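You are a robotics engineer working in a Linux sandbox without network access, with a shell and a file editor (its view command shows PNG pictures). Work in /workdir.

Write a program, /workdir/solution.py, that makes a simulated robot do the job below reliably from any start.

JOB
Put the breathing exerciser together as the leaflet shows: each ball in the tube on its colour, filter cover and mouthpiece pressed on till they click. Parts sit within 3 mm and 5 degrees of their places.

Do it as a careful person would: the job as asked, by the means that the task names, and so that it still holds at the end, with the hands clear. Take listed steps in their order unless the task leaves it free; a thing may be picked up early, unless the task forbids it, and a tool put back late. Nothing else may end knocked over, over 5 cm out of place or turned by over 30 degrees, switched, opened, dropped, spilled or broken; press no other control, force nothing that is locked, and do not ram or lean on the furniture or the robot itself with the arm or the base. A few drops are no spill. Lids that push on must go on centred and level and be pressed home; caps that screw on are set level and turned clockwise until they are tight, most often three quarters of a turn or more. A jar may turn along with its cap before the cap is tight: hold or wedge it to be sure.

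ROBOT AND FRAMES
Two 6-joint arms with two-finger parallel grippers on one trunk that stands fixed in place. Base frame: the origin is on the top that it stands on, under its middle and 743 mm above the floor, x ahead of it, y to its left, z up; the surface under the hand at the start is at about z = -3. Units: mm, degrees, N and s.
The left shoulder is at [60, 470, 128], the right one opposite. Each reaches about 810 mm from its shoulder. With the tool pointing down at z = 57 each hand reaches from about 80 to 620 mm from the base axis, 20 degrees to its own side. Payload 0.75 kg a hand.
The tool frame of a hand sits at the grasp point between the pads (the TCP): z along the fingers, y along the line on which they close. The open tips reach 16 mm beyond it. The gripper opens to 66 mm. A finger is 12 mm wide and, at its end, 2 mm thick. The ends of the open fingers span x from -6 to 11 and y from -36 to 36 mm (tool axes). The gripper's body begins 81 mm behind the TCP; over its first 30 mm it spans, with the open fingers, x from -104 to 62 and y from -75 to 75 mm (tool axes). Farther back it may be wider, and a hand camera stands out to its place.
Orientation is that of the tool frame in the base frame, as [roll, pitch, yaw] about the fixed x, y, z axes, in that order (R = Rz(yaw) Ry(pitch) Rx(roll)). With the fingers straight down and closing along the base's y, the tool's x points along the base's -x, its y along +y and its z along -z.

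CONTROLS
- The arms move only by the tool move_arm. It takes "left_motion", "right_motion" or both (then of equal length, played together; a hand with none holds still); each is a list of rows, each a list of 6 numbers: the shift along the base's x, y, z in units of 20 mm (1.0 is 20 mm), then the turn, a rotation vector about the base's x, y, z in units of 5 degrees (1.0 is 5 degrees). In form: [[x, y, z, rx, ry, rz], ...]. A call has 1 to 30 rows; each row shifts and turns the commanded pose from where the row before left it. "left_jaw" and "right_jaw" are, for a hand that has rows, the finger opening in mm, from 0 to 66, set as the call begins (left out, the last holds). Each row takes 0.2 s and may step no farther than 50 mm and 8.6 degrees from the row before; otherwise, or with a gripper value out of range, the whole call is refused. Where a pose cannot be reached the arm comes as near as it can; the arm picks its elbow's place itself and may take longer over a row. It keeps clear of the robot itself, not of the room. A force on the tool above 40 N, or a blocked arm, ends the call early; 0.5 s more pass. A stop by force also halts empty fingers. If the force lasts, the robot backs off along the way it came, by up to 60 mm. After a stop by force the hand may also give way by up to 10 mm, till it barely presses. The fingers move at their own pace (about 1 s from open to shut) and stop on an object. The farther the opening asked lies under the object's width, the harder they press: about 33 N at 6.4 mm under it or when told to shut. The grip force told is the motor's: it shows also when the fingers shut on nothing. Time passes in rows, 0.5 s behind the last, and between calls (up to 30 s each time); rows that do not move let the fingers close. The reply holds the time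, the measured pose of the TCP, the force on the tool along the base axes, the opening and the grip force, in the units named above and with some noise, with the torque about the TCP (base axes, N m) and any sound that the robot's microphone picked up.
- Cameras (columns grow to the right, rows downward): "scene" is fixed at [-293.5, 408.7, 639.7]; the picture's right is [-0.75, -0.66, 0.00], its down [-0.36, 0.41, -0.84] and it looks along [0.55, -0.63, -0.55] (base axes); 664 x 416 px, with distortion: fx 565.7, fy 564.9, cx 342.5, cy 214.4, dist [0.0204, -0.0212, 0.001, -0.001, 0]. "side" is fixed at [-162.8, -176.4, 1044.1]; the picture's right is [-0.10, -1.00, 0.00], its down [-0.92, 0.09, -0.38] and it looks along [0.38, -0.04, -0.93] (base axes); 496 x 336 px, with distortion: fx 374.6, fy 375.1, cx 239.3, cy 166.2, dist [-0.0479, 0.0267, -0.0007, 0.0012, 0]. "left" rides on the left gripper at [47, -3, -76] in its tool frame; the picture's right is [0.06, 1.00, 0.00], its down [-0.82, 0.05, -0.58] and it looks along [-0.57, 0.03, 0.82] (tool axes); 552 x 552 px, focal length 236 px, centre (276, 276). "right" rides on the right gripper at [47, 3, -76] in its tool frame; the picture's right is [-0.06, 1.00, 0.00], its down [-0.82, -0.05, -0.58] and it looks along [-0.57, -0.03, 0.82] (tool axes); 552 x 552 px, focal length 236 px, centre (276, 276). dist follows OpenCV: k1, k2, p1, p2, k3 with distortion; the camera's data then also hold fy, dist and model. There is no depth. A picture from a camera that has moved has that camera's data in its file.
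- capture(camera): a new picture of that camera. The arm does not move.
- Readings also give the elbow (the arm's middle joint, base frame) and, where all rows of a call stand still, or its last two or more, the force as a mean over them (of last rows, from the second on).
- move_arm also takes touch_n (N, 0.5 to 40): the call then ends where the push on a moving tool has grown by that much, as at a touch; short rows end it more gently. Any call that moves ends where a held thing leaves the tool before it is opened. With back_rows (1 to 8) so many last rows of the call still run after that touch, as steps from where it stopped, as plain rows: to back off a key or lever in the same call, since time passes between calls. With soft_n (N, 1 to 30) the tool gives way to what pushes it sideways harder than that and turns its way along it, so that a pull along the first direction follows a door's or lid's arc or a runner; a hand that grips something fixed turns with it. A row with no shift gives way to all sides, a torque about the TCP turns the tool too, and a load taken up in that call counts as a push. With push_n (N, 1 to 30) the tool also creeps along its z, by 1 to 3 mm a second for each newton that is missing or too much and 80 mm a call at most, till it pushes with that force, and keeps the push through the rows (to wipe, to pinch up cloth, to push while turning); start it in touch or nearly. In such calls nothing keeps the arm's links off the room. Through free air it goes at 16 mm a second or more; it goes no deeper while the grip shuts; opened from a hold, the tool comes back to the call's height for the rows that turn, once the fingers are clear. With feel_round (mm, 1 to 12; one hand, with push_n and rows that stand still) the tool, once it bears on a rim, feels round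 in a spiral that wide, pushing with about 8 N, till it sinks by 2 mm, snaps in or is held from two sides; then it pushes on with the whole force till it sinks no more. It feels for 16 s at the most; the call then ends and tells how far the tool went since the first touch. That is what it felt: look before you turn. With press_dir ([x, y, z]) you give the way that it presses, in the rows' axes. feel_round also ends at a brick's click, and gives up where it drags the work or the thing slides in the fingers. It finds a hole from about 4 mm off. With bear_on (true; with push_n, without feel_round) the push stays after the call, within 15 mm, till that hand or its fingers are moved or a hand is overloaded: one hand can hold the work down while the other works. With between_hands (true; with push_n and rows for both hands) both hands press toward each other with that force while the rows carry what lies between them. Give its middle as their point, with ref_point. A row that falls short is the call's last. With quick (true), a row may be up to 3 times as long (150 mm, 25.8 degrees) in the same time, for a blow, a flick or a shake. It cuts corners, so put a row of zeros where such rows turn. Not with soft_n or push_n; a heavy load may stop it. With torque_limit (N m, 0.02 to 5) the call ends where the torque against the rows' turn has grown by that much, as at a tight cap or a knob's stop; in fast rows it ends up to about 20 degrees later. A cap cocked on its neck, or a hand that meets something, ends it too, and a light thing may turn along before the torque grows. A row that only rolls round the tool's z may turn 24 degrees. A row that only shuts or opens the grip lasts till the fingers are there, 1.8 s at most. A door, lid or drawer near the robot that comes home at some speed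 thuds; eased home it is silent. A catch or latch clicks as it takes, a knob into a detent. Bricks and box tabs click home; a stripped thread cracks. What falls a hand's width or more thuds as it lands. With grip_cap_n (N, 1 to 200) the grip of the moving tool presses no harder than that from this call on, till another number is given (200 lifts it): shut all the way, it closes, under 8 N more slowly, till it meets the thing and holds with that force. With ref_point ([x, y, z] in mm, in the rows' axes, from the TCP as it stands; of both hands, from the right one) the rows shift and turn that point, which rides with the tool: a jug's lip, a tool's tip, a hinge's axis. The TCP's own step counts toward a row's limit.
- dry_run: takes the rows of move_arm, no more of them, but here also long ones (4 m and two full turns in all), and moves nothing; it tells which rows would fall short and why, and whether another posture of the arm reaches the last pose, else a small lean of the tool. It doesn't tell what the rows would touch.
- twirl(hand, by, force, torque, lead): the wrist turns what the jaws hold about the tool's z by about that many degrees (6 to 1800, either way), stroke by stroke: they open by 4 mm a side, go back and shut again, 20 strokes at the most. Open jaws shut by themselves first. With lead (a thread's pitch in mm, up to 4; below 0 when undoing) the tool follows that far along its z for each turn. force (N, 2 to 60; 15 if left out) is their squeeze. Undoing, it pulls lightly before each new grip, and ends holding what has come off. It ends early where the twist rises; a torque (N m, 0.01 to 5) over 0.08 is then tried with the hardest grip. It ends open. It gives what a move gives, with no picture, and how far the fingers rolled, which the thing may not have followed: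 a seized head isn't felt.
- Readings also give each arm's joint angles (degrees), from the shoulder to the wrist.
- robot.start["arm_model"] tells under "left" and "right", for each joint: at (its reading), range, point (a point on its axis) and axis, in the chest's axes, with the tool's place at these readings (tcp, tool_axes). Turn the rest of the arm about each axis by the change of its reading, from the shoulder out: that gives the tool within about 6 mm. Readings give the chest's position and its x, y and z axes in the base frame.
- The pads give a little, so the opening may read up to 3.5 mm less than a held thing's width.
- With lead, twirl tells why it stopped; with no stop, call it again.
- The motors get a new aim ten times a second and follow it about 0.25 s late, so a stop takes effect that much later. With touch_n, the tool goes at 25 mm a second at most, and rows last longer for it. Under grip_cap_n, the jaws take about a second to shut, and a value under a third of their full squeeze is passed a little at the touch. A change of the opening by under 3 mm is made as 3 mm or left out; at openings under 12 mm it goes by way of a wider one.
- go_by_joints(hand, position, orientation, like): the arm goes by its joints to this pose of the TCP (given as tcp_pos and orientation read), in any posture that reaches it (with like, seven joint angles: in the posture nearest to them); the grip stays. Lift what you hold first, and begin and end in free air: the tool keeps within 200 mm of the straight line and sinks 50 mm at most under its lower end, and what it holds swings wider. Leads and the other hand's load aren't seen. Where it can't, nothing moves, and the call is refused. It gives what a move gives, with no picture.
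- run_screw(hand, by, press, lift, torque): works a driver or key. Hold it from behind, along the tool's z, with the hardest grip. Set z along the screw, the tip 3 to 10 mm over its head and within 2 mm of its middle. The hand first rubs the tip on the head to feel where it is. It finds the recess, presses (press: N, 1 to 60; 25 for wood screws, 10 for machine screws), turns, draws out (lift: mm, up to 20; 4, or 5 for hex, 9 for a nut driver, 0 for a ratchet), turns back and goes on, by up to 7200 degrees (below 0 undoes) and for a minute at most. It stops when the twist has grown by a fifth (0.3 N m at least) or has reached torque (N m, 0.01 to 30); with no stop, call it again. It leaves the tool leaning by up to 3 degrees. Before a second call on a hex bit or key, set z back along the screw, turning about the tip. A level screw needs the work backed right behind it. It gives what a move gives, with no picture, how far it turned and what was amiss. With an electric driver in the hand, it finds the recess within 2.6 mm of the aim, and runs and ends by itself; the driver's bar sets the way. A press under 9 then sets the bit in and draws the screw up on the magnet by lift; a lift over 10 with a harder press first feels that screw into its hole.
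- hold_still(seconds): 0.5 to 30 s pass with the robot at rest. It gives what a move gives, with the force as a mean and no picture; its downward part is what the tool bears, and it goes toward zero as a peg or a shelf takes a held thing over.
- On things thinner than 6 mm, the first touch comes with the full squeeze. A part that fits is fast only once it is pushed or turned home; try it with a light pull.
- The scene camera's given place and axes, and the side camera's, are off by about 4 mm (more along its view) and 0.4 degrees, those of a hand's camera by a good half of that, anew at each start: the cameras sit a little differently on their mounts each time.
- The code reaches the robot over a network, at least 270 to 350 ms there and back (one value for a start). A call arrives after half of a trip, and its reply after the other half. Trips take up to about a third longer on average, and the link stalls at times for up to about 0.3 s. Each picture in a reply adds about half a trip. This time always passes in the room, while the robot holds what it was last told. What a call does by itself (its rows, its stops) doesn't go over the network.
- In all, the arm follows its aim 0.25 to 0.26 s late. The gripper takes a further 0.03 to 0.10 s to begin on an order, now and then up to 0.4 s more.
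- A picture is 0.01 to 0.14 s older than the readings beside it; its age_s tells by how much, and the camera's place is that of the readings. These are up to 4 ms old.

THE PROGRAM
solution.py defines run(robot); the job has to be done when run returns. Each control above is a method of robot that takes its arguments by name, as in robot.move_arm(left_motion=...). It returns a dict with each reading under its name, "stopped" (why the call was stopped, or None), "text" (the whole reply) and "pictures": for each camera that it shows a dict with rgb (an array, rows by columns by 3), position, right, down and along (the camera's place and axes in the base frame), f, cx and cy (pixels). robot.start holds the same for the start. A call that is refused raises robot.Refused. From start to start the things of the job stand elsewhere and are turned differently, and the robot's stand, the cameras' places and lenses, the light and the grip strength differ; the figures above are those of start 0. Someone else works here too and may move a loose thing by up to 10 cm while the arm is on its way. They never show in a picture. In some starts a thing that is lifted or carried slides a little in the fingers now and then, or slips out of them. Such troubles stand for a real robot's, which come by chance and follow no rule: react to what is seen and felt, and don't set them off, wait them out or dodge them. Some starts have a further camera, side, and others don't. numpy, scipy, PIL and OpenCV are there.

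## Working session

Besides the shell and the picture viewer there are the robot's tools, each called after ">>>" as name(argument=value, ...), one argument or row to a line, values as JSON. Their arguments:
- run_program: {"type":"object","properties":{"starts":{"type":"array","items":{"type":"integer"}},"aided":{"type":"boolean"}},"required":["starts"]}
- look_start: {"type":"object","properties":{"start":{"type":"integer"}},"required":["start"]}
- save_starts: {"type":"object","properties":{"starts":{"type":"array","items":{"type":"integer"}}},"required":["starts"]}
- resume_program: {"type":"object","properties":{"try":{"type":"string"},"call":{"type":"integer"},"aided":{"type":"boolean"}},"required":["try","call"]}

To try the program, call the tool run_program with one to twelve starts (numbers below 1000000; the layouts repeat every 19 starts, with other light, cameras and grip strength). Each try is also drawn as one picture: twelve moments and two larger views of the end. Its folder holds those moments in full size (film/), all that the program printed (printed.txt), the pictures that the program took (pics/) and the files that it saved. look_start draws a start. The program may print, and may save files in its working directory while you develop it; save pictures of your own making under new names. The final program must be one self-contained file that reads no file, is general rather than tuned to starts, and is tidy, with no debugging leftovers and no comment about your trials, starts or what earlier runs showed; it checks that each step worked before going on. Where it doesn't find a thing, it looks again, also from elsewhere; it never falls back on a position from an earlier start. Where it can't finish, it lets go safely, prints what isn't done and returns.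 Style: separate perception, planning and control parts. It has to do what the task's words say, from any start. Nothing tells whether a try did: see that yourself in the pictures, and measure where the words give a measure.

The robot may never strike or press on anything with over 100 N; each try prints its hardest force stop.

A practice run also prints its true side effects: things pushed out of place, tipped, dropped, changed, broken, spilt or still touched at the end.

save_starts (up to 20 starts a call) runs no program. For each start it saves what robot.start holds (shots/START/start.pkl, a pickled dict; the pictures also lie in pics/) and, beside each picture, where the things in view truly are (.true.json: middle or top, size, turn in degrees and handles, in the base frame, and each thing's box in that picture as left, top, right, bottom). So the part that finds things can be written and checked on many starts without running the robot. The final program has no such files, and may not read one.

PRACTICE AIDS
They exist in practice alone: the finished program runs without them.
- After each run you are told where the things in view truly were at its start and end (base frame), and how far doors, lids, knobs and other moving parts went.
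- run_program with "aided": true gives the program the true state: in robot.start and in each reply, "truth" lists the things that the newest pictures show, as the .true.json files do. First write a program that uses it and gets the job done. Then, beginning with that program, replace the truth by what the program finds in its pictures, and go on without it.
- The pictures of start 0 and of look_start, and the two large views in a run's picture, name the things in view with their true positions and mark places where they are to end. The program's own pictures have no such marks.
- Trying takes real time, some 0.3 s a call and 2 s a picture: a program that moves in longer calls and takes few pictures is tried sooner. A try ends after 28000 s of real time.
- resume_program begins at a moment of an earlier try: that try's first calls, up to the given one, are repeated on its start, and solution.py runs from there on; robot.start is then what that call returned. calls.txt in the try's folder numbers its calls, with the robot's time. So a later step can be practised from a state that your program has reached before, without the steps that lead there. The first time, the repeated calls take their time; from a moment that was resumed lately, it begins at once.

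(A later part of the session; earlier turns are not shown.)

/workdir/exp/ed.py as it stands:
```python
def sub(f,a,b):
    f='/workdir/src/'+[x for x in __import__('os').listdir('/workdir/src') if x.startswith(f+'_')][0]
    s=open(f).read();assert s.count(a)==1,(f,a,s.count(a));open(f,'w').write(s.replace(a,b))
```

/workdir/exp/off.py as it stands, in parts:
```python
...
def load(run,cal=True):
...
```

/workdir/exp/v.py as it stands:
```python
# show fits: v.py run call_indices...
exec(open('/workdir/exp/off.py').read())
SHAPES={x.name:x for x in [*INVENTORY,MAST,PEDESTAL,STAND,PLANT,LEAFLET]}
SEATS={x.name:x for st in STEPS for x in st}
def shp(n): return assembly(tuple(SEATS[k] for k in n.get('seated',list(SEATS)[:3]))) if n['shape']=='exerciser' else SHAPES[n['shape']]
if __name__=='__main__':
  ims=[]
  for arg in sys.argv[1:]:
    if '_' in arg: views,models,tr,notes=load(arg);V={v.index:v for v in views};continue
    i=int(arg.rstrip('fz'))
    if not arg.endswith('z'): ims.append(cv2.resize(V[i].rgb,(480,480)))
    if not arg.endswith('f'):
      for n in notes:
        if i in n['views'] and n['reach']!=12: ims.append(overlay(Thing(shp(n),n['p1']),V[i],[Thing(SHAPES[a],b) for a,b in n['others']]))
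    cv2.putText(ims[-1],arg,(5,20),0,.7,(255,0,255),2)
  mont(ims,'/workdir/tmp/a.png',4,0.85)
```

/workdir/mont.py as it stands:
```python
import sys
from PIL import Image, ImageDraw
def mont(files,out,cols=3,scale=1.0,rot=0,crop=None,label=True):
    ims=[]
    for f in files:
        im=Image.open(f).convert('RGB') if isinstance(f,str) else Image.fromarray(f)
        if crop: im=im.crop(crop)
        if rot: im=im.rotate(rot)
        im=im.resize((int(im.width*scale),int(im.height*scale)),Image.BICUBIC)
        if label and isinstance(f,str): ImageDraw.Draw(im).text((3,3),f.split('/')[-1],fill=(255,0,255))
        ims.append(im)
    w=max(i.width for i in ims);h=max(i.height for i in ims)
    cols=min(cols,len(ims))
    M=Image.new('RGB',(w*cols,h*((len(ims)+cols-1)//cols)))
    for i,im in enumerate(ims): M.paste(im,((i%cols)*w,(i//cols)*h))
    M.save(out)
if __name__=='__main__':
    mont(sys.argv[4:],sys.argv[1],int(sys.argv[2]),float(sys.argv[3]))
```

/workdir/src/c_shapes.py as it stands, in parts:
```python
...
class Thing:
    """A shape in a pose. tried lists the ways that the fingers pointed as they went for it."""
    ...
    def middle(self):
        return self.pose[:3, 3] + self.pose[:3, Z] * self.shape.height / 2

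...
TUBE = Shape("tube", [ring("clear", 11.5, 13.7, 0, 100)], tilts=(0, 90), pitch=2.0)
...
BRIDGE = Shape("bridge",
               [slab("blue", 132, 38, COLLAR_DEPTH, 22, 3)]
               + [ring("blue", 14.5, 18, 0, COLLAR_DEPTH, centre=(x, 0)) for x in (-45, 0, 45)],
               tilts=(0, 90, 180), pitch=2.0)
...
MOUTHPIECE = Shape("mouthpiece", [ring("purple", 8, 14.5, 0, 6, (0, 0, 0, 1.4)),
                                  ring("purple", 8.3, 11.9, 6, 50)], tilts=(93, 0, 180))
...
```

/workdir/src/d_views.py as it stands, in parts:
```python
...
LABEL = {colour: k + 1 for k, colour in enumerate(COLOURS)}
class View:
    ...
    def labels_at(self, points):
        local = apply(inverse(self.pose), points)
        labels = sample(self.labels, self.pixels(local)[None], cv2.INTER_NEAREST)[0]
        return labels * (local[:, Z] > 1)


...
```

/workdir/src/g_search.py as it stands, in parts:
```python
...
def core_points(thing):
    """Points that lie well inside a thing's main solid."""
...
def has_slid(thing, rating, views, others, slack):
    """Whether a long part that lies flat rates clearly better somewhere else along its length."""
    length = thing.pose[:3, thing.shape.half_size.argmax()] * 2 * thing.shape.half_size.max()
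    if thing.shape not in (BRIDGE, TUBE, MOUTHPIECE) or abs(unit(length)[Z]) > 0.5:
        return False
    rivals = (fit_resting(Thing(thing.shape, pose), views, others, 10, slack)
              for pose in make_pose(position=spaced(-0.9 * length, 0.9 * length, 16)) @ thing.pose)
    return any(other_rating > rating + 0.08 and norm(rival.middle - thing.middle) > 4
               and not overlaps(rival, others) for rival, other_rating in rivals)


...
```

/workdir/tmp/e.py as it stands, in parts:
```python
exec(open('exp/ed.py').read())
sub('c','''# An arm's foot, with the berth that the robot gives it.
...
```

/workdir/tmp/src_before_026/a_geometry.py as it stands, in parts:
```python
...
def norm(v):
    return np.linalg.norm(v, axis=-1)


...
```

View /workdir/tmp/a.png

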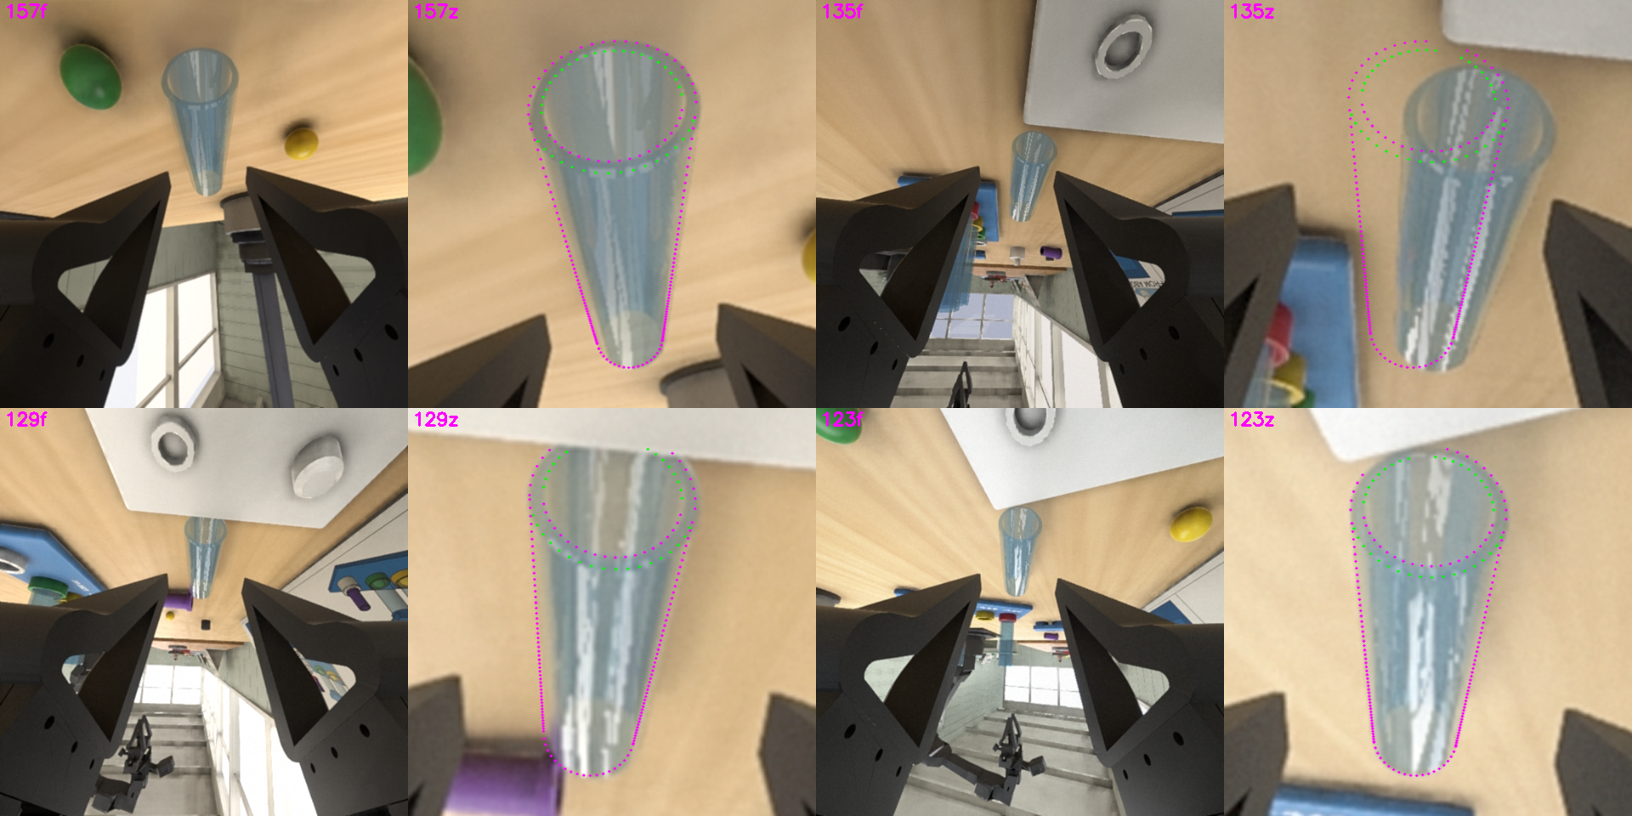

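```bash
cd /workdir && awk -F'[][ ]+' '$2>=128 && $2<=150' runs/029_start7610/dev.txt | grep -v "sink/press\|travel" | cut -c1-140|head -14; cat > exp/t_tube.py <<'E'
exec(open('/workdir/exp/off.py').read())
# cache single views of loose parts at picks, with the truth
out=[]
runs=[r.split('/')[3] for r in sorted(glob.glob('/workdir/runs/0[23][059]_*/cal2.pkl')+glob.glob('/workdir/runs/01[89]_*/cal2.pkl')) if not r.split('/')[3].endswith(('9510','9514','020_start3800'))]
for run in runs:
    views,models,tr,notes=load(run);V={v.index:v for v in views}
    for n in notes:
        if n['frame'] is not None or n['shape']!='tube' or n['reach'] not in (10,4) or len(n['views'])>1 or n['spread'][0]!=8: continue
        v=V[n['views'][0]];T=[t for t in v.truth or [] if 'tube' in t['name']]
        if not T: continue
        x=Thing(TUBE,n['p1']);t=min(T,key=lambda t:norm(np.array(t['centre'][:2])-x.middle[:2]))
        out.append((run,n,v,t))
pickle.dump(out,open('/workdir/tmp/tubes.pkl','wb'))
for lying in (0,1):
    S=[(r,n,v,t) for r,n,v,t in out if (abs(n['p1'][2,2])<.5)==lying]
    e=np.array([[norm(np.array(t['centre'][:2])-Thing(TUBE,n[k]).middle[:2]) for k in('p0','p1')]+[norm(Thing(TUBE,n['p0']).middle-Thing(TUBE,n['p1']).middle),n['sup']]+[np.mean((l:=v.labels_at(core_points(Thing(TUBE,n['p1']))))[l>0]==LABEL[c]) for c in('wood','clear')] for r,n,v,t in S])
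    print(lying,len(S),'prior err, fit err, jump, sup, wood, clear\n',np.percentile(e,[0,5,50,90,97,100],axis=0).T)
    for s,a in zip(S,e):
        if a[2]>3.5 or a[1]>7: print('  ',s[0],s[1]['views'],a)
E
python exp/t_tube.py
```

```text
[128   228]   gap 43.0 42.5 0.1
[130   231]   fit exerciser  [284.8 -95.6  54.7] d [-0.2 -0.2  0.2] [ 0.1 -0.   0. ] 0.79
[130   231]   fit tube  [292.6 -65.   57. ] d [ 0.7  0.4 -3.7] [-0.9  1.1  0. ] 0.58
[130   231]   SEEN tube on yellow [-0.3 -0.4 -3.6 -0.9  1.1  0. ]
[130   231]   HOME tube on yellow True
[130   231] PICK tube left cost 3.1 [339.3  28.   13.8] -> [170.   0.  50.] tilt 30 60 held [-69.9   0.   50.5]
[132   250]   gap 43.0 42.5 0.1
[133   250]   fit tube  [344.2  27.6  13.8] d [ 4.9 -0.4 -0. ] [-0.  -0.   1.6] 0.48
[135   252]   fit tube  [344.6  32.5  13.7] d [ 0.4  4.9 -0.1] [-0.   0.  -0.3] 0.43
[138   256]   home_in 3 [ 0.4 -0.1  0.6 -0.1  0.3 -0.2]
[139   258]   gap 19 26.1 29.7
[141   260]   fit tube held [348.   31.5  43.9] d [0.2 0.6 0.9] [1.  0.  0.6] 0.72
[141   260]   fit tube held [348.5  26.9  42.8] d [ 0.6 -4.  -0.3] [-0.2  0.3  0.5] 0.72
[143   267]   fit tube held [168.7  -0.5  76.6] d [-0.4 -0.7 -4.1] [ 0.9 -0.5 -0. ] 0.85
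0 397 prior err, fit err, jump, sup, wood, clear
 [[ 0.07  1.    4.47  8.41  9.47 15.65]
 [ 0.31  0.83  4.19  8.28  9.25 27.41]
 [ 0.03  0.12  0.42  1.57  3.14 15.74]
 [ 0.31  0.6   0.78  0.88  0.91  0.93]
 [ 0.    0.    0.09  0.74  0.84  1.  ]
 [ 0.    0.04  0.17  0.72  0.87  1.  ]]
   018_start1901 [49] [7.84 8.01 0.93 0.77 0.57 0.02]
   018_start1901 [51] [8.01 8.18 0.18 0.8  0.44 0.13]
   018_start1901 [122] [8.77 8.41 0.54 0.67 0.2  0.13]
   018_start1901 [124] [8.41 8.51 0.2  0.68 0.07 0.22]
   018_start1902 [49] [9.22 8.92 0.44 0.92 0.2  0.06]
   018_start1902 [51] [8.92 9.01 0.27 0.92 0.07 0.11]
   018_start1902 [90] [8.9  8.56 0.35 0.63 0.   0.67]
   018_start1902 [92] [8.56 8.7  0.33 0.67 0.   0.7 ]
   018_start1902 [134] [10.67  9.92  1.27  0.69  0.    0.5 ]
   018_start1902 [136] [9.92 9.36 0.6  0.71 0.   0.57]
   018_start1906 [170] [15.    1.25 15.74  0.7   0.    0.67]
   019_start1902 [49] [8.59 8.24 0.52 0.82 0.19 0.07]
   019_start1902 [51] [8.24 8.38 0.36 0.92 0.13 0.11]
   019_start1902 [90] [8.27 8.75 0.55 0.72 0.   0.72]
   019_start1902 [92] [8.75 8.47 0.32 0.72 0.   0.74]
   019_start1902 [129] [9.41 8.72 1.1  0.69 0.   0.48]
   019_start1902 [131] [8.72 8.49 0.54 0.72 0.   0.61]
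   019_start1910 [164] [7.81 7.41 3.85 0.87 0.46 0.07]
   019_start1910 [166] [7.41 7.16 0.26 0.88 0.39 0.09]
   019_start1914 [93] [7.92 7.79 0.25 0.84 0.09 0.13]
   019_start1914 [95] [7.79 7.73 0.35 0.85 0.04 0.28]
   019_start1914 [123] [8.41 8.01 0.41 0.65 0.17 0.13]
   019_start1914 [125] [8.01 7.94 0.29 0.78 0.06 0.22]
   019_start1917 [114] [8.28 8.25 0.65 0.62 0.   0.93]
   019_start1917 [116] [8.25 8.11 0.19 0.64 0.   0.91]
   020_start3801 [49] [8.22 8.16 0.12 0.75 0.2  0.11]
   020_start3801 [51] [8.16 8.32 0.19 0.87 0.19 0.19]
   020_start3801 [75] [9.55 8.41 2.19 0.92 0.19 0.13]
   020_start3801 [77] [8.41 8.46 0.39 0.91 0.13 0.2 ]
   020_start3801 [111] [9.14 8.63 0.56 0.71 0.22 0.09]
   020_start3801 [113] [8.63 8.53 0.17 0.79 0.19 0.24]
   020_start3813 [140] [6.4  1.94 4.5  0.87 0.15 0.09]
   025_start22 [140] [6.06 7.85 1.8  0.59 0.   0.69]
   025_start22 [142] [7.85 8.54 0.93 0.6  0.   0.69]
   025_start25 [155] [12.21  1.75 13.86  0.72  0.    0.67]
   025_start36 [117] [7.68 7.41 0.54 0.7  0.   1.  ]
   025_start36 [119] [7.41 7.43 0.47 0.74 0.   1.  ]
   025_start3800 [49] [8.84 9.76 1.55 0.74 0.   0.54]
   025_start3800 [51] [9.76 9.96 0.23 0.79 0.   0.63]
   025_start3800 [82] [9.07 9.29 0.48 0.8  0.   0.67]
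   025_start3800 [84] [9.29 9.19 0.13 0.81 0.   0.69]
   025_start3800 [144] [9.   8.59 0.43 0.84 0.72 0.07]
   025_start3800 [146] [8.59 8.75 0.18 0.84 0.61 0.13]
   029_start7600 [49] [8.   7.14 2.25 0.75 0.07 0.43]
   029_start7600 [51] [7.14 7.03 0.72 0.74 0.04 0.56]
   029_start7600 [83] [7.84 7.14 1.75 0.75 0.   0.63]
   029_start7600 [85] [7.14 7.05 0.25 0.73 0.   0.7 ]
   029_start7600 [143] [9.06 7.14 2.54 0.9  0.72 0.07]
   029_start7600 [145] [7.14 7.42 0.37 0.88 0.69 0.11]
   029_start7602 [49] [9.02 8.67 0.95 0.9  0.02 0.13]
   029_start7602 [51] [8.67 8.56 0.34 0.85 0.02 0.26]
   029_start7602 [81] [8.25 8.5  0.29 0.67 0.   0.7 ]
   029_start7602 [83] [8.5  8.59 0.14 0.71 0.   0.78]
   029_start7602 [121] [10.29  9.46  1.43  0.72  0.    0.52]
   029_start7602 [123] [9.46 9.87 0.6  0.7  0.   0.56]
   029_start7606 [167] [15.65 27.41 13.62  0.31  1.    0.  ]
   030_start9501 [120] [8.81 8.37 2.73 0.77 0.07 0.17]
   030_start9501 [122] [8.37 8.39 0.1  0.79 0.04 0.52]
   030_start9501 [168] [9.48 7.71 2.08 0.72 0.   0.83]
   030_start9501 [170] [7.71 8.01 0.44 0.68 0.   0.83]
   030_start9501 [212] [9.45 9.24 1.92 0.88 0.8  0.  ]
   030_start9501 [214] [9.24 9.22 0.27 0.89 0.94 0.  ]
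   030_start9501 [265] [10.45  9.37  3.41  0.81  0.83  0.  ]
   030_start9501 [267] [9.37 9.44 0.21 0.91 0.87 0.  ]
   030_start9502 [85] [10.05  9.29  2.56  0.58  0.    0.61]
   030_start9502 [87] [ 9.29 10.42  1.58  0.6   0.    0.7 ]
   030_start9502 [610] [7.26 7.   0.27 0.84 0.   0.93]
   030_start9502 [660] [6.34 7.64 3.35 0.65 0.   0.74]
   030_start9502 [662] [7.64 7.67 0.21 0.68 0.   0.78]
   030_start9502 [700] [14.3   6.15 14.47  0.56  0.    0.59]
   030_start9504 [239] [5.52 7.14 2.31 0.6  0.   0.69]
   030_start9515 [151] [8.05 7.23 1.55 0.82 0.65 0.11]
   030_start9515 [153] [7.23 7.26 0.31 0.86 0.48 0.07]
   030_start9517 [154] [8.31 8.05 0.72 0.62 0.   0.67]
   030_start9517 [156] [8.05 8.01 0.51 0.63 0.   0.8 ]
1 62 prior err, fit err, jump, sup, wood, clear
 [[0.66 1.05 4.03 8.03 8.63 9.09]
 [0.71 1.23 4.41 7.45 8.13 9.2 ]
 [0.16 0.24 0.66 2.63 4.93 7.2 ]
 [0.36 0.46 0.63 0.79 0.85 0.96]
 [0.   0.   0.   0.   0.32 0.33]
 [0.46 0.54 0.94 1.   1.   1.  ]]
   019_start1910 [139] [8.05 5.51 7.2  0.43 0.33 0.57]
   019_start1916 [130] [8.07 7.53 0.7  0.7  0.   1.  ]
   019_start1916 [132] [7.53 7.32 0.25 0.69 0.   0.94]
   020_start3808 [129] [3.64 4.05 3.93 0.48 0.   0.69]
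   020_start3810 [128] [5.58 7.38 1.9  0.7  0.   0.77]
   025_start35 [175] [1.57 5.09 3.52 0.94 0.   0.98]
   025_start3800 [118] [8.99 8.12 1.21 0.61 0.   0.74]
   025_start3800 [120] [8.12 9.2  1.13 0.7  0.   0.67]
   029_start7600 [118] [8.56 7.85 1.61 0.52 0.   0.81]
   029_start7600 [120] [7.85 7.46 0.61 0.62 0.   0.8 ]
   029_start7610 [133] [7.76 2.84 4.94 0.48 0.33 0.56]
   029_start7610 [135] [2.84 6.01 4.93 0.43 0.31 0.46]
   029_start7611 [126] [5.55 7.03 1.55 0.5  0.   1.  ]
   029_start7611 [128] [7.03 7.13 0.24 0.54 0.   1.  ]
   029_start7616 [121] [9.09 8.15 0.95 0.66 0.   1.  ]
   029_start7616 [123] [8.15 8.12 0.21 0.77 0.   1.  ]
```

```bash
cd /workdir && python - <<'E'
exec(open('exp/ed.py').read())
sub('g','if thing.shape not in (BRIDGE, TUBE, MOUTHPIECE) or','if thing.shape not in (BRIDGE, MOUTHPIECE) or')
sub('g','"""Whether a long part that lies flat rates clearly better somewhere else along its length."""','"""Whether a long, opaque part that lies flat rates clearly better when shifted lengthwise."""')
E
awk -F'[][ ]+' '$2>=136 && $2<=164' runs/029_start7606/dev.txt | cut -c1-140; python exp/v.py 029_start7606 $(awk -F'[][ ]+' '$2>=140 && $2<=164 && /fit tube held/{print $2}' runs/029_start7606/dev.txt | uniq)
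```

```text
[136   244]   travel left [444.3 538.2  63.1] err [-0.8  0.8 -0.9 -0.3  0.  -0.1] 0.3s
[137   245]   gap 43.0 43.2 0.1
[138   245]   fit tube  [431.1 458.1  13.4] d [-0.3  0.4 -0. ] [ 0.  -0.   0.1] 0.75
[140   247]   fit tube  [431.4 457.9  13.3] d [ 0.3 -0.2 -0.1] [ 0. -0. -0.] 0.81
[143   250]   home_in 3 [ 0.   0.2 -1.2 -0.2  0.6 -0.2]
[144   252]   gap 19 26.1 31.3
[146   254]   fit tube held [430.2 456.4  40.5] d [-0.2 -0.4  0.7] [ 0.2 -0.1  0.3] 0.87
[146   254]   fit tube held [431.  455.6  29.8] d [ 0.5 -1.2 -9.9] [ 1.4 -0.2 -0. ] 0.81
[148   264]   travel left [251.1  62.7 121.5] err [-1.4  0.5 -1.9  0.1 -0.1  0.1] 0.4s
[149   264]   fit tube held [249.   61.4  76.5] d [0.2 0.6 0.3] [-0.4  0.2 -0.3] 0.77
[149   264]   fit tube held [240.6  45.8  75.2] d [ -8.2 -15.   -1. ] [-0.3  0.   0. ] 0.83
[155   271]   home_in 6 [ 0.4 -0.3 -0.4 -0.2  0.   0. ]
[156   272]     sink/press 0 [250.2  58.6   1. ] F [-0.8  0.  -1. ] gap 26.1
[157   273]     sink/press 0 [250.3  58.5   1. ] F [-0.1  0.7  0.2] gap 26.1
[158   274]     sink/press 0 [250.3  59.3  -0.7] F [-1.7 -0.2  0.1] gap 26.1
[159   275]     sink/press 0 [250.4  59.5  -1.5] F [-0.8 -1.3  1.2] gap 26.1
[160   276]     sink/press 0 [250.3  59.4  -1.5] F [-1.4  0.4  4.8] gap 26.1
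[161   277]     sink/press 0 [250.3  59.4  -1.5] F [-2.2  3.4  8.1] gap 26.1
[163   279]   gap 43.0 43.2 0.0
[164   282] PICK tube left cost 0.6 [250.  60.  50.] -> [384.9  38.8  60.4] tilt 10 10 held [18.5  0.  91.7]
```

View /workdir/tmp/a.png

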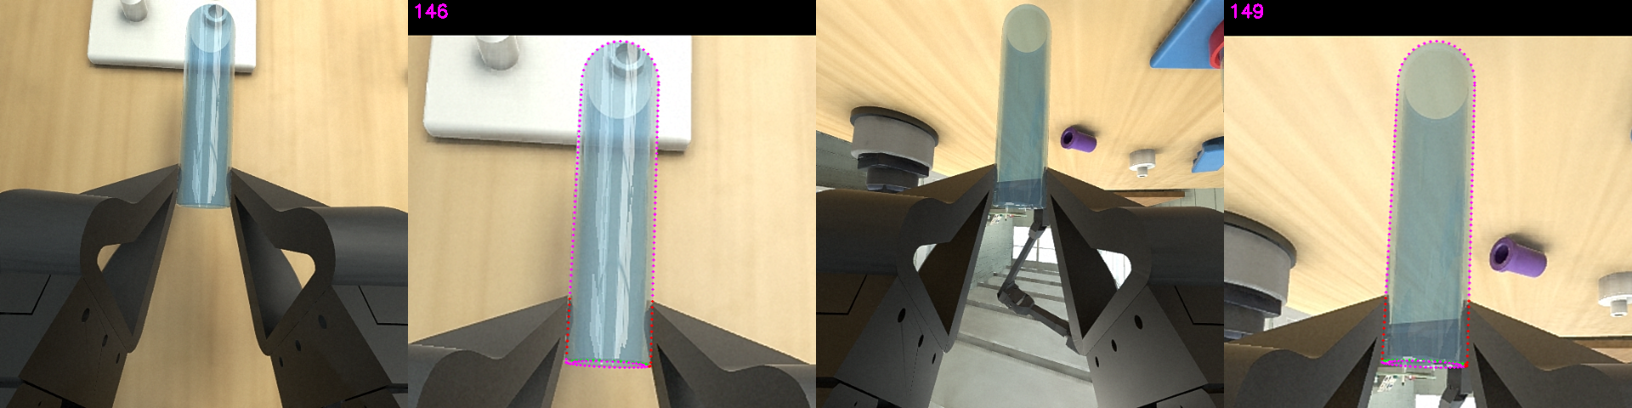

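```bash
cd /workdir && cat build.sh && awk 'length>100' src/*.py | head; wc -l src/*.py; grep -n "def part_in_fingers" -A75 src/*.py
```

```text
#!/bin/bash
cd /workdir; cat src/*.py > solution.py; [ "$1" = final ] || cat exp/dev.py >> solution.py; python -m py_compile solution.py && wc -l solution.py
    91 src/a_geometry.py
    82 src/b_arm_model.py
   259 src/c_shapes.py
   102 src/d_views.py
   169 src/e_calibration.py
   115 src/f_fitting.py
   228 src/g_search.py
   168 src/h_world.py
   475 src/i_planning.py
   236 src/j_control.py
   432 src/k_job.py
  2357 total
src/h_world.py:143:def part_in_fingers(held, view, others):
src/h_world.py-144-    """A held part's pose in the tool frame as the view shows it. The view learns what it hides.
src/h_world.py-145-
src/h_world.py-146-    A tube whose foot is behind another tube can't be made out, and keeps its pose.
src/h_world.py-147-    """
src/h_world.py-148-    tool = view.model.tool(view.joints)
src/h_world.py-149-    expected = Thing(held.shape, tool @ held.pose)
src/h_world.py-150-    pads = tool @ shift(PAD_X, 0, TIP_Z - held.hold.lead)
src/h_world.py-151-    near, near_support = fit(expected, [view], [2, 0.3, 2, 1, 3, 1], 4, others, pads)
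src/h_world.py-152-    far, far_support = fit(expected, [view], [6, 0.3, 6, 1, 12, 1], 12, others, pads)
src/h_world.py-153-    seen = max((0.4, expected), (near_support, near), (far_support - 0.05, far),
src/h_world.py-154-               key=lambda pair: pair[0])[1]
src/h_world.py-155-    tubes = [other for other in others if other.shape is TUBE]
src/h_world.py-156-    if held.shape is TUBE and not unhidden(expected.pose[None, :3, 3], view.pose[:3, 3], tubes)[0]:
src/h_world.py-157-        seen = expected
src/h_world.py-158-    view.blank_out(seen)
src/h_world.py-159-    return replace(held, pose=inverse(tool) @ seen.pose)
src/h_world.py-160-
src/h_world.py-161-
src/h_world.py-162-def shows_ball(ball, view):
src/h_world.py-163-    """Whether a view down a tube shows the ball at its foot."""
src/h_world.py-164-    span = np.linspace(-5, 5, 7)
src/h_world.py-165-    labels = view.labels_at(ball.middle + grid(span, span, [5]))
src/h_world.py-166-    return bool(np.mean(labels == LABEL[ball.shape.colour]) > 0.3)
src/h_world.py-167-
src/h_world.py-168-
```

```bash
cd /workdir && cat src/h_world.py src/g_search.py
```

```text
class World:
    """What is known of the table. Once it is levelled, the table's top is at z = 0."""

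    def __init__(self):
        self.fixtures = ([Thing(MAST, np.eye(4))]
                         + [Thing(PEDESTAL, shift(*SHOULDER[hand][:2])) for hand in HANDS])
        self.loose = []
        self.seated = []
        self.carried = None

    def of_shape(self, shape):
        return [thing for thing in self.loose if thing.shape is shape]

    @property
    def base(self):
        return self.of_shape(BASE)[0]

    def in_seat(self, seat, raised=0.0):
        return Thing(seat.shape, self.base.pose @ shift(*seat.place) @ shift(z=raised))

    def things(self, but=None):
        assembled = [self.in_seat(seat) for seat in self.seated if self.of_shape(BASE)]
        return self.fixtures + assembled + [thing for thing in self.loose if thing is not but]

    def find_fixtures(self, views, points):
        stand = find_leaflet(points, views)
        self.fixtures += [stand] if stand else []
        for pot in ColourMap(views).candidates(POT, POT.rests[0], self.fixtures, 1):
            self.fixtures.append(Thing(PLANT, pot.pose))

    def due_seats(self):
        """The empty seats of the first step that isn't finished."""
        empty = ([seat for seat in step if seat not in self.seated] for step in STEPS)
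        return next(filter(None, empty), [])

    def open_seats(self, shape):
        """The empty seats for a shape, if its turn has come and a part would show in them."""
        return [seat for seat in self.due_seats()
                if seat.shape is shape and not seat.drop and self.of_shape(BASE)]

    def find_missing(self, views, slack, askew, faint=()):
        colours = ColourMap(views)
        for shape, count in INVENTORY.items():
            count -= len(self.of_shape(shape)) + sum(seat.shape is shape for seat in self.seated)
            count -= shape is self.carried
            if count > 0:
                guessed = [*guesses(shape, colours, self.things(), count),
                           *map(self.in_seat, self.open_seats(shape))]
                least = LEAST_RATING[shape] * (0.75 if shape in faint else 1)
                self.loose += search(guessed, views, self.things(), count, least, slack, askew)

    def track(self, thing, views, reach):
        """Updates a thing from new views. Tells if it is there, or None if they don't show it."""
        others = self.things(but=thing)
        views = best_views(thing, views, others, 5)
        if not views or colour_share(thing, views, others) is None:
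            return None
        if thing.shape is BASE:
            whole = Thing(assembly(tuple(self.seated)), thing.pose)
            apart = [other for other in self.fixtures + self.loose if other is not thing]
            fitted, support = fit(whole, views, [8, 8, 1, 0.2, 0.2, 8], reach, apart)
            rating = support * colour_share(Thing(BASE, fitted.pose), views, others, if_hidden=0)
            rating *= sockets_agree(fitted, views, apart)
        else:
            # One view says little about the height of a tube or a ball.
            slack = 0.15 if thing.shape in (TUBE, *BALLS.values()) and len(views) == 1 else 1
            fitted, rating = fit_resting(thing, views, others, reach, slack)
            rating *= not has_slid(fitted, rating, views, others, slack)
        if rating < 0.7 * LEAST_RATING[thing.shape]:
            return False
        thing.pose = fitted.pose
        return True

    def seen_at(self, seat, views):
        """The part of a filled seat as the views show it at or near its place, or None."""
        home = self.in_seat(seat)
        others = [other for other in self.things() if norm(other.middle - home.middle) > 12]
        views = best_views(home, views, others, 4)
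        seen, support = fit(home, views, [2, 2, 4, 3, 3, 1], 5, others)
        if support > 0.4 and colour_share(seen, views, others, if_hidden=1) > 0.4:
            return seen
        return None

    def sits_home(self, seat, views):
        seen = self.seen_at(seat, views)
        return seen is not None and coincide(seen, self.in_seat(seat))

    def is_half_on(self, part, seat):
        """Whether a part that has to click on sticks on its seat already."""
        return (seat.ledge and part.pose[Z, Z] > 0.9
                and norm(part.pose[:3, 3] - self.in_seat(seat).pose[:3, 3]) < 10)

    def spigot_offset(self, seat, view):
        """How far beside the mouthpiece's seat a close view shows the cover that it goes on."""
        cover = Thing(COVER, self.in_seat(seat, -COVER_SHOULDER).pose)
        seen, support = fit(cover, [view], [2, 2, 1, 0.5, 0.5, 1], 2.5)
        return (seen.middle - cover.middle)[:2] * (support > 0.5)

    def refresh(self, views, faint=()):
        """Follows what has moved and finds what was lost, be it askew or in its seat.

        faint lists the shapes that needn't show clearly.
        """
        self.loose = [thing for thing in self.loose if self.track(thing, views, 6) is not False]
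        self.find_missing(views, slack=1.5, askew=True, faint=faint)
        for part in list(self.loose):
            for seat in self.open_seats(part.shape):
                if not seat.ledge and coincide(part, self.in_seat(seat)):
                    self.loose.remove(part)
                    self.seated.append(seat)

    def level(self):
        """Moves everything so that the things' feet lie at z = 0, and returns that move."""
        places = np.array([[*thing.middle[:2], 1] for thing in self.loose]).reshape(-1, 3)
        heights = np.array([thing.lowest - ground_under(thing, self.things(but=thing))
                            if thing.shape.is_round else thing.pose[Z, 3] for thing in self.loose])
        weights = np.ones(len(heights))
        for _ in range(8):
            plane = np.linalg.solve((places.T * weights) @ places + np.diag([5e3, 5e3, 1e-2]),
                                    (places.T * weights) @ heights)
            weights = 1 / (1 + (places @ plane - heights) ** 2)
        move = nudge(np.eye(4), [0, 0, -plane[2], -plane[1], plane[0], 0])
        for thing in self.loose + self.fixtures[3:]:
            thing.pose = move @ thing.pose
        for thing in self.loose:
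            thing.pose = steadied(thing, ground_under(thing, self.things(but=thing)))
        return move


def coincide(thing, other):
    return (norm(thing.middle - other.middle) < 4
            and abs(thing.pose[:3, Z] @ other.pose[:3, Z]) > np.cos(7 * DEG))


def steadied(thing, ground):
    """The pose nearest to a thing's in which it rests on level ground of the given height."""
    rest, about = thing.rest, make_pose(position=thing.middle)
    rise = ground + Thing(thing.shape, rest).middle[Z] - thing.middle[Z]
    step = np.r_[rise * UP, swing(thing.pose[:3, :3] @ rest[Z, :3], UP)]
    return nudge(about, step) @ inverse(about) @ thing.pose


def part_in_fingers(held, view, others):
    """A held part's pose in the tool frame as the view shows it. The view learns what it hides.

    A tube whose foot is behind another tube can't be made out, and keeps its pose.
    """
    tool = view.model.tool(view.joints)
    expected = Thing(held.shape, tool @ held.pose)
    pads = tool @ shift(PAD_X, 0, TIP_Z - held.hold.lead)
    near, near_support = fit(expected, [view], [2, 0.3, 2, 1, 3, 1], 4, others, pads)
    far, far_support = fit(expected, [view], [6, 0.3, 6, 1, 12, 1], 12, others, pads)
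    seen = max((0.4, expected), (near_support, near), (far_support - 0.05, far),
               key=lambda pair: pair[0])[1]
    tubes = [other for other in others if other.shape is TUBE]
    if held.shape is TUBE and not unhidden(expected.pose[None, :3, 3], view.pose[:3, 3], tubes)[0]:
        seen = expected
    view.blank_out(seen)
    return replace(held, pose=inverse(tool) @ seen.pose)


def shows_ball(ball, view):
    """Whether a view down a tube shows the ball at its foot."""
    span = np.linspace(-5, 5, 7)
    labels = view.labels_at(ball.middle + grid(span, span, [5]))
    return bool(np.mean(labels == LABEL[ball.shape.colour]) > 0.3)


# ======================================================================================
# Perception: finding things
# ======================================================================================

CELL = 3.0
TABLE_LOW, TABLE_HIGH = np.array([-60.0, -780.0]), np.array([780.0, 720.0])
# What there is to find, in the order of search, and the rating from which it counts as seen.
INVENTORY = {BASE: 1, BOARD: 1, BRIDGE: 1, MOUTHPIECE: 1, **dict.fromkeys(BALLS.values(), 1),
             FILTER: 1, TUBE: 3, COVER: 1}
LEAST_RATING = dict.fromkeys(INVENTORY, 0.45) | {BASE: 0.28, FILTER: 0.52, TUBE: 0.42}
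# At how many headings a shape that lies on the table makes much the same patch of colour.
TURNS_ALIKE = {BASE: 2, BOARD: 2, BRIDGE: 2, MOUTHPIECE: 2, TUBE: 1, FILTER: 5, COVER: 10}


class ColourMap:
    """Tells, for level slices over the table, where the views agree on a colour."""

    def __init__(self, views):
        self.views, self.slices = views, {}

    def slice(self, height):
        if height not in self.slices:
            size = tuple(((TABLE_HIGH - TABLE_LOW) / CELL).astype(int))
            to_base = np.array([[CELL, 0, TABLE_LOW[X]], [0, CELL, TABLE_LOW[Y]],
                                [0, 0, height], [0, 0, 1]])
            votes = np.zeros((len(LABEL) + 1,) + size[::-1], np.float32)
            rows, columns = np.indices(size[::-1])
            for view in self.views:
                warp = view.lens @ inverse(view.pose)[:3] @ to_base
                labels = cv2.warpPerspective(view.labels, warp, size,
                                             flags=cv2.INTER_NEAREST | cv2.WARP_INVERSE_MAP)
                depth = warp[2, 0] * columns + warp[2, 1] * rows + warp[2, 2]
                votes[labels, rows, columns] += (depth > 30) * 300 / np.maximum(depth, 300)
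            self.slices[height] = votes / (votes[1:].sum(0) + 0.4)
        return self.slices[height]

    @cached_property
    def table(self):
        """1 where a place lies well within the outline of the wooden top."""
        wood = np.uint8(self.slice(0)[LABEL["wood"]] > 0.5)
        patches = cv2.findContours(cv2.erode(wood, np.ones((3, 3))), cv2.RETR_EXTERNAL,
                                   cv2.CHAIN_APPROX_SIMPLE)[0]
        patches = [patch for patch in patches if cv2.contourArea(patch) > 1000]
        if patches:
            wood = cv2.fillConvexPoly(0 * wood, cv2.convexHull(np.vstack(patches)), 1)
        return cv2.erode(wood, np.ones((21, 21)), borderValue=0)

    def candidates(self, shape, rest, known, count):
        """The likeliest places for a shape in one attitude, away from the known things."""
        turned = not shape.is_round or abs(rest[Z, Z]) < 0.9
        radius = norm(shape.half_size)
        yaws = np.linspace(0, np.pi, int(6 + radius / 5) if turned else 1, endpoint=False)
        span = np.arange(-int(radius / CELL) - 4, int(radius / CELL) + 5) * CELL
        level = Thing(shape, rest).middle[Z]
        heights = [level * 0.5, level, level * 1.6] if level > 40 else [
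            apply(rest, UP[None] * shape.solids[0].profile[:, 1].mean())[0, Z]]
        scores = []
        for yaw in yaws:
            thing, score = Thing(shape, turn(Z, yaw) @ rest), 0
            for height in heights:
                gaps = thing.distance(grid(span, span, [height])).reshape(len(span), -1).T
                inside, around = gaps < -1, (gaps > 3) & (gaps < 12)
                votes = self.slice(5 * round(height / 5 + 0.6))[LABEL[shape.colour]]
                score += cv2.filter2D(votes, -1, inside / inside.sum() - around / around.sum())
            scores.append(score / len(heights))
        best, yaw, found = np.max(scores, 0) * self.table, yaws[np.argmax(scores, 0)], []
        peaks = np.argwhere((best > 0.18) & (best == ndimage.maximum_filter(best, 7)))
        for row, column in sorted(peaks, key=lambda peak: -best[tuple(peak)]):
            place = shift(*(TABLE_LOW + CELL * np.array([column, row])))
            thing = Thing(shape, place @ turn(Z, yaw[row, column]) @ rest)
            thing.pose[Z, 3] += ground_under(thing, known)
            if not (len(found) >= count or overlaps(thing, known + found) or blends(thing, known)):
                found.append(thing)
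        return found


def core_points(thing):
    """Points that lie well inside a thing's main solid."""
    solid = max(thing.shape.solids, key=lambda s: (s.radius + sum(s.core)) * (s.top - s.bottom))
    sizes = np.r_[np.add(solid.core, solid.radius * 0.6), (solid.top - solid.bottom) / 2]
    points = grid(*[np.linspace(-1, 1, 3 + int(size / 15)) * max(0.7 * size, size - 7)
                    for size in sizes])
    return apply(thing.pose, points + UP * (solid.top + solid.bottom) / 2)


def overlaps(thing, others):
    return any(np.mean(other.distance(core_points(thing)) < 0) > 0.25
               or np.mean(thing.distance(core_points(other)) < 0) > 0.5 for other in others)


def blends(thing, others):
    """Whether a thing would lie on an arm's foot, with the same colour."""
    return thing.shape.colour == PEDESTAL.colour and any(
        other.distance(thing.middle[None])[0] < 14 for other in others if other.shape is PEDESTAL)


def best_views(thing, views, others, count):
    """The views that show most of a thing, and largest."""
    points = core_points(thing)
    worth = [np.mean((view.labels_at(points) > 0) & unhidden(points, view.pose[:3, 3], others))
             / norm(view.pose[:3, 3] - thing.middle) for view in views]
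    return [views[k] for k in np.argsort(worth)[::-1][:count] if worth[k] > 0]


def colour_share(thing, views, others, if_hidden=None):
    """How much of what shows of a thing has its colour; if_hidden where too little of it shows.

    A clear tube takes on the colours behind it, and the cover looks dark in its own shade.
    """
    points = core_points(thing)
    labels = np.concatenate([view.labels_at(points)[unhidden(points, view.pose[:3, 3], others)]
                             for view in views])
    labels = labels[labels > 0]
    if len(labels) < min(0.3 * len(points), 15):
        return if_hidden
    share = np.mean(labels == LABEL[thing.shape.colour])
    if thing.shape is TUBE:
        return np.clip(2 * share + np.mean(labels == LABEL["white"]), 0.7, 1)
    if thing.shape is COVER:
        return share + 0.5 * np.mean(labels == LABEL["dark"])
    return share


def sockets_agree(base, views, others):
    """Whether the rims of the base's sockets have their colours, as far as they show."""
    rim = (turn(Z, np.arange(0, 360, 15) * DEG) @ shift(16.5, 0, SOCKET_TOP))[:, :3, 3]
    matches = []
    for (colour, centre), view in itertools.product(TUBE_SOCKETS.items(), views):
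        points = apply(base.pose @ shift(*centre), rim)
        labels = view.labels_at(points)[unhidden(points, view.pose[:3, 3], others + [base])]
        matches.extend(labels[labels > 0] == LABEL[colour])
    return len(matches) < 20 or np.mean(matches) > 0.25


def fit_resting(thing, views, others, reach, slack=1.0):
    """Fits a thing that rests on something level, and rates how well it shows from 0 to 1.

    slack is the doubt in its height.
    """
    thing, support = fit(thing, views, [8, 8, slack, slack / 4, slack / 4, 15], reach, others)
    return thing, support * colour_share(thing, views, others, if_hidden=0.6)


def has_slid(thing, rating, views, others, slack):
    """Whether a long, opaque part that lies flat rates clearly better when shifted lengthwise."""
    length = thing.pose[:3, thing.shape.half_size.argmax()] * 2 * thing.shape.half_size.max()
    if thing.shape not in (BRIDGE, MOUTHPIECE) or abs(unit(length)[Z]) > 0.5:
        return False
    rivals = (fit_resting(Thing(thing.shape, pose), views, others, 10, slack)
              for pose in make_pose(position=spaced(-0.9 * length, 0.9 * length, 16)) @ thing.pose)
    return any(other_rating > rating + 0.08 and norm(rival.middle - thing.middle) > 4
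               and not overlaps(rival, others) for rival, other_rating in rivals)


def guesses(shape, colours, known, count):
    """Poses in which things of a shape may rest beside the known ones."""
    for rest in shape.rests:
        turns = TURNS_ALIKE[shape] if abs(rest[Z, Z]) < 0.9 or shape in (BASE, BOARD) else 1
        for guess in colours.candidates(shape, rest, known, count + 1):
            about = make_pose(position=guess.middle)
            for yaw in np.linspace(0, 2 * np.pi, turns, endpoint=False):
                yield Thing(shape, about @ turn(Z, yaw) @ inverse(about) @ guess.pose)


def search(guessed, views, known, count, least, slack, askew):
    """Up to count of the guessed things that the views rate above least, best first.

    With askew, they may also lean on something.
    """
    def rate(guess, slack, trust):
        chosen = best_views(guess, views, known, 5)
        if len(chosen) < 2:
            return 0, guess
        thing, rating = fit_resting(guess, chosen, known, 9, slack)
        if askew and is_sunken(thing, known):
            return 0, guess
        trust *= min(0.7 + 0.1 * len(chosen), 1) * (1 if thing.pose[Z, Z] > 0.9 else 0.93)
        return rating * trust, thing

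    rated = sorted((rate(guess, slack, 1) for guess in guessed), key=lambda pair: -pair[0])
    for _, thing in rated[:count + 2]:
        rated.append(rate(thing, slack, 0.97))
        if askew:
            rated.append(rate(rate(thing, 50, 1)[1], 50, 0.85))
    found = []
    for rating, thing in sorted(rated, key=lambda pair: -pair[0]):
        if rating > least and not overlaps(thing, known + found):
            found.append(thing)
    return found[:count]


def is_sunken(thing, known):
    """Whether a thing would reach into the table or into a plate that lies on it."""
    points = apply(thing.pose, thing.shape.edges[::5, 0])
    return thing.lowest < -4 or any(np.mean(other.distance(points) < -2.5) > 0.03
                                    for other in known if other.shape in (BOARD, BASE))


def ground_under(thing, known):
    foot = np.array([[*thing.middle[:2], BOARD_PLATE / 2]])
    return max((other.shape.solids[0].top for other in known
                if other.shape in (BOARD, BASE) and other.distance(foot)[0] < 1), default=0.0)


def find_leaflet(points, views):
    """The leaflet's stand, from the points that lie in a plane with its lean; None if none do."""
    points = points[(points[:, Z] > 5) & (points[:, Z] < 275) & (norm(points) < 1000)]
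    frames = turn(Z, np.arange(0, 360, 0.5) * DEG) @ turn(X, np.pi / 2 - LEAFLET_LEAN)
    best = None
    for frame in frames:
        local = apply(inverse(frame), points)
        near = abs(local[:, None, Z] - local[:, Z]) < 4
        if near.any() and (best is None or near.sum(1).max() > len(best[1])):
            best = frame, local[near[near.sum(1).argmax()]]
    if best is None or len(best[1]) < 25:
        return None
    middle = np.percentile(best[1], (1, 99), axis=0).mean(0)
    return Thing(STAND, fit_leaflet(best[0] @ shift(*middle), views)[0].pose)


def fit_leaflet(rough, views):
    """The best of several fits of the leaflet's outline, begun side by side in its plane."""
    views = best_views(Thing(LEAFLET, rough), views, [], 8)
    return max((fit(Thing(LEAFLET, pose), views, [10, 10, 1, 0.5, 0.5, 1], 14, frame=pose)
                for pose in rough @ shift(*grid(range(-90, 91, 15), (-15, 0, 15)).T)),
               key=lambda pair: pair[1])
```

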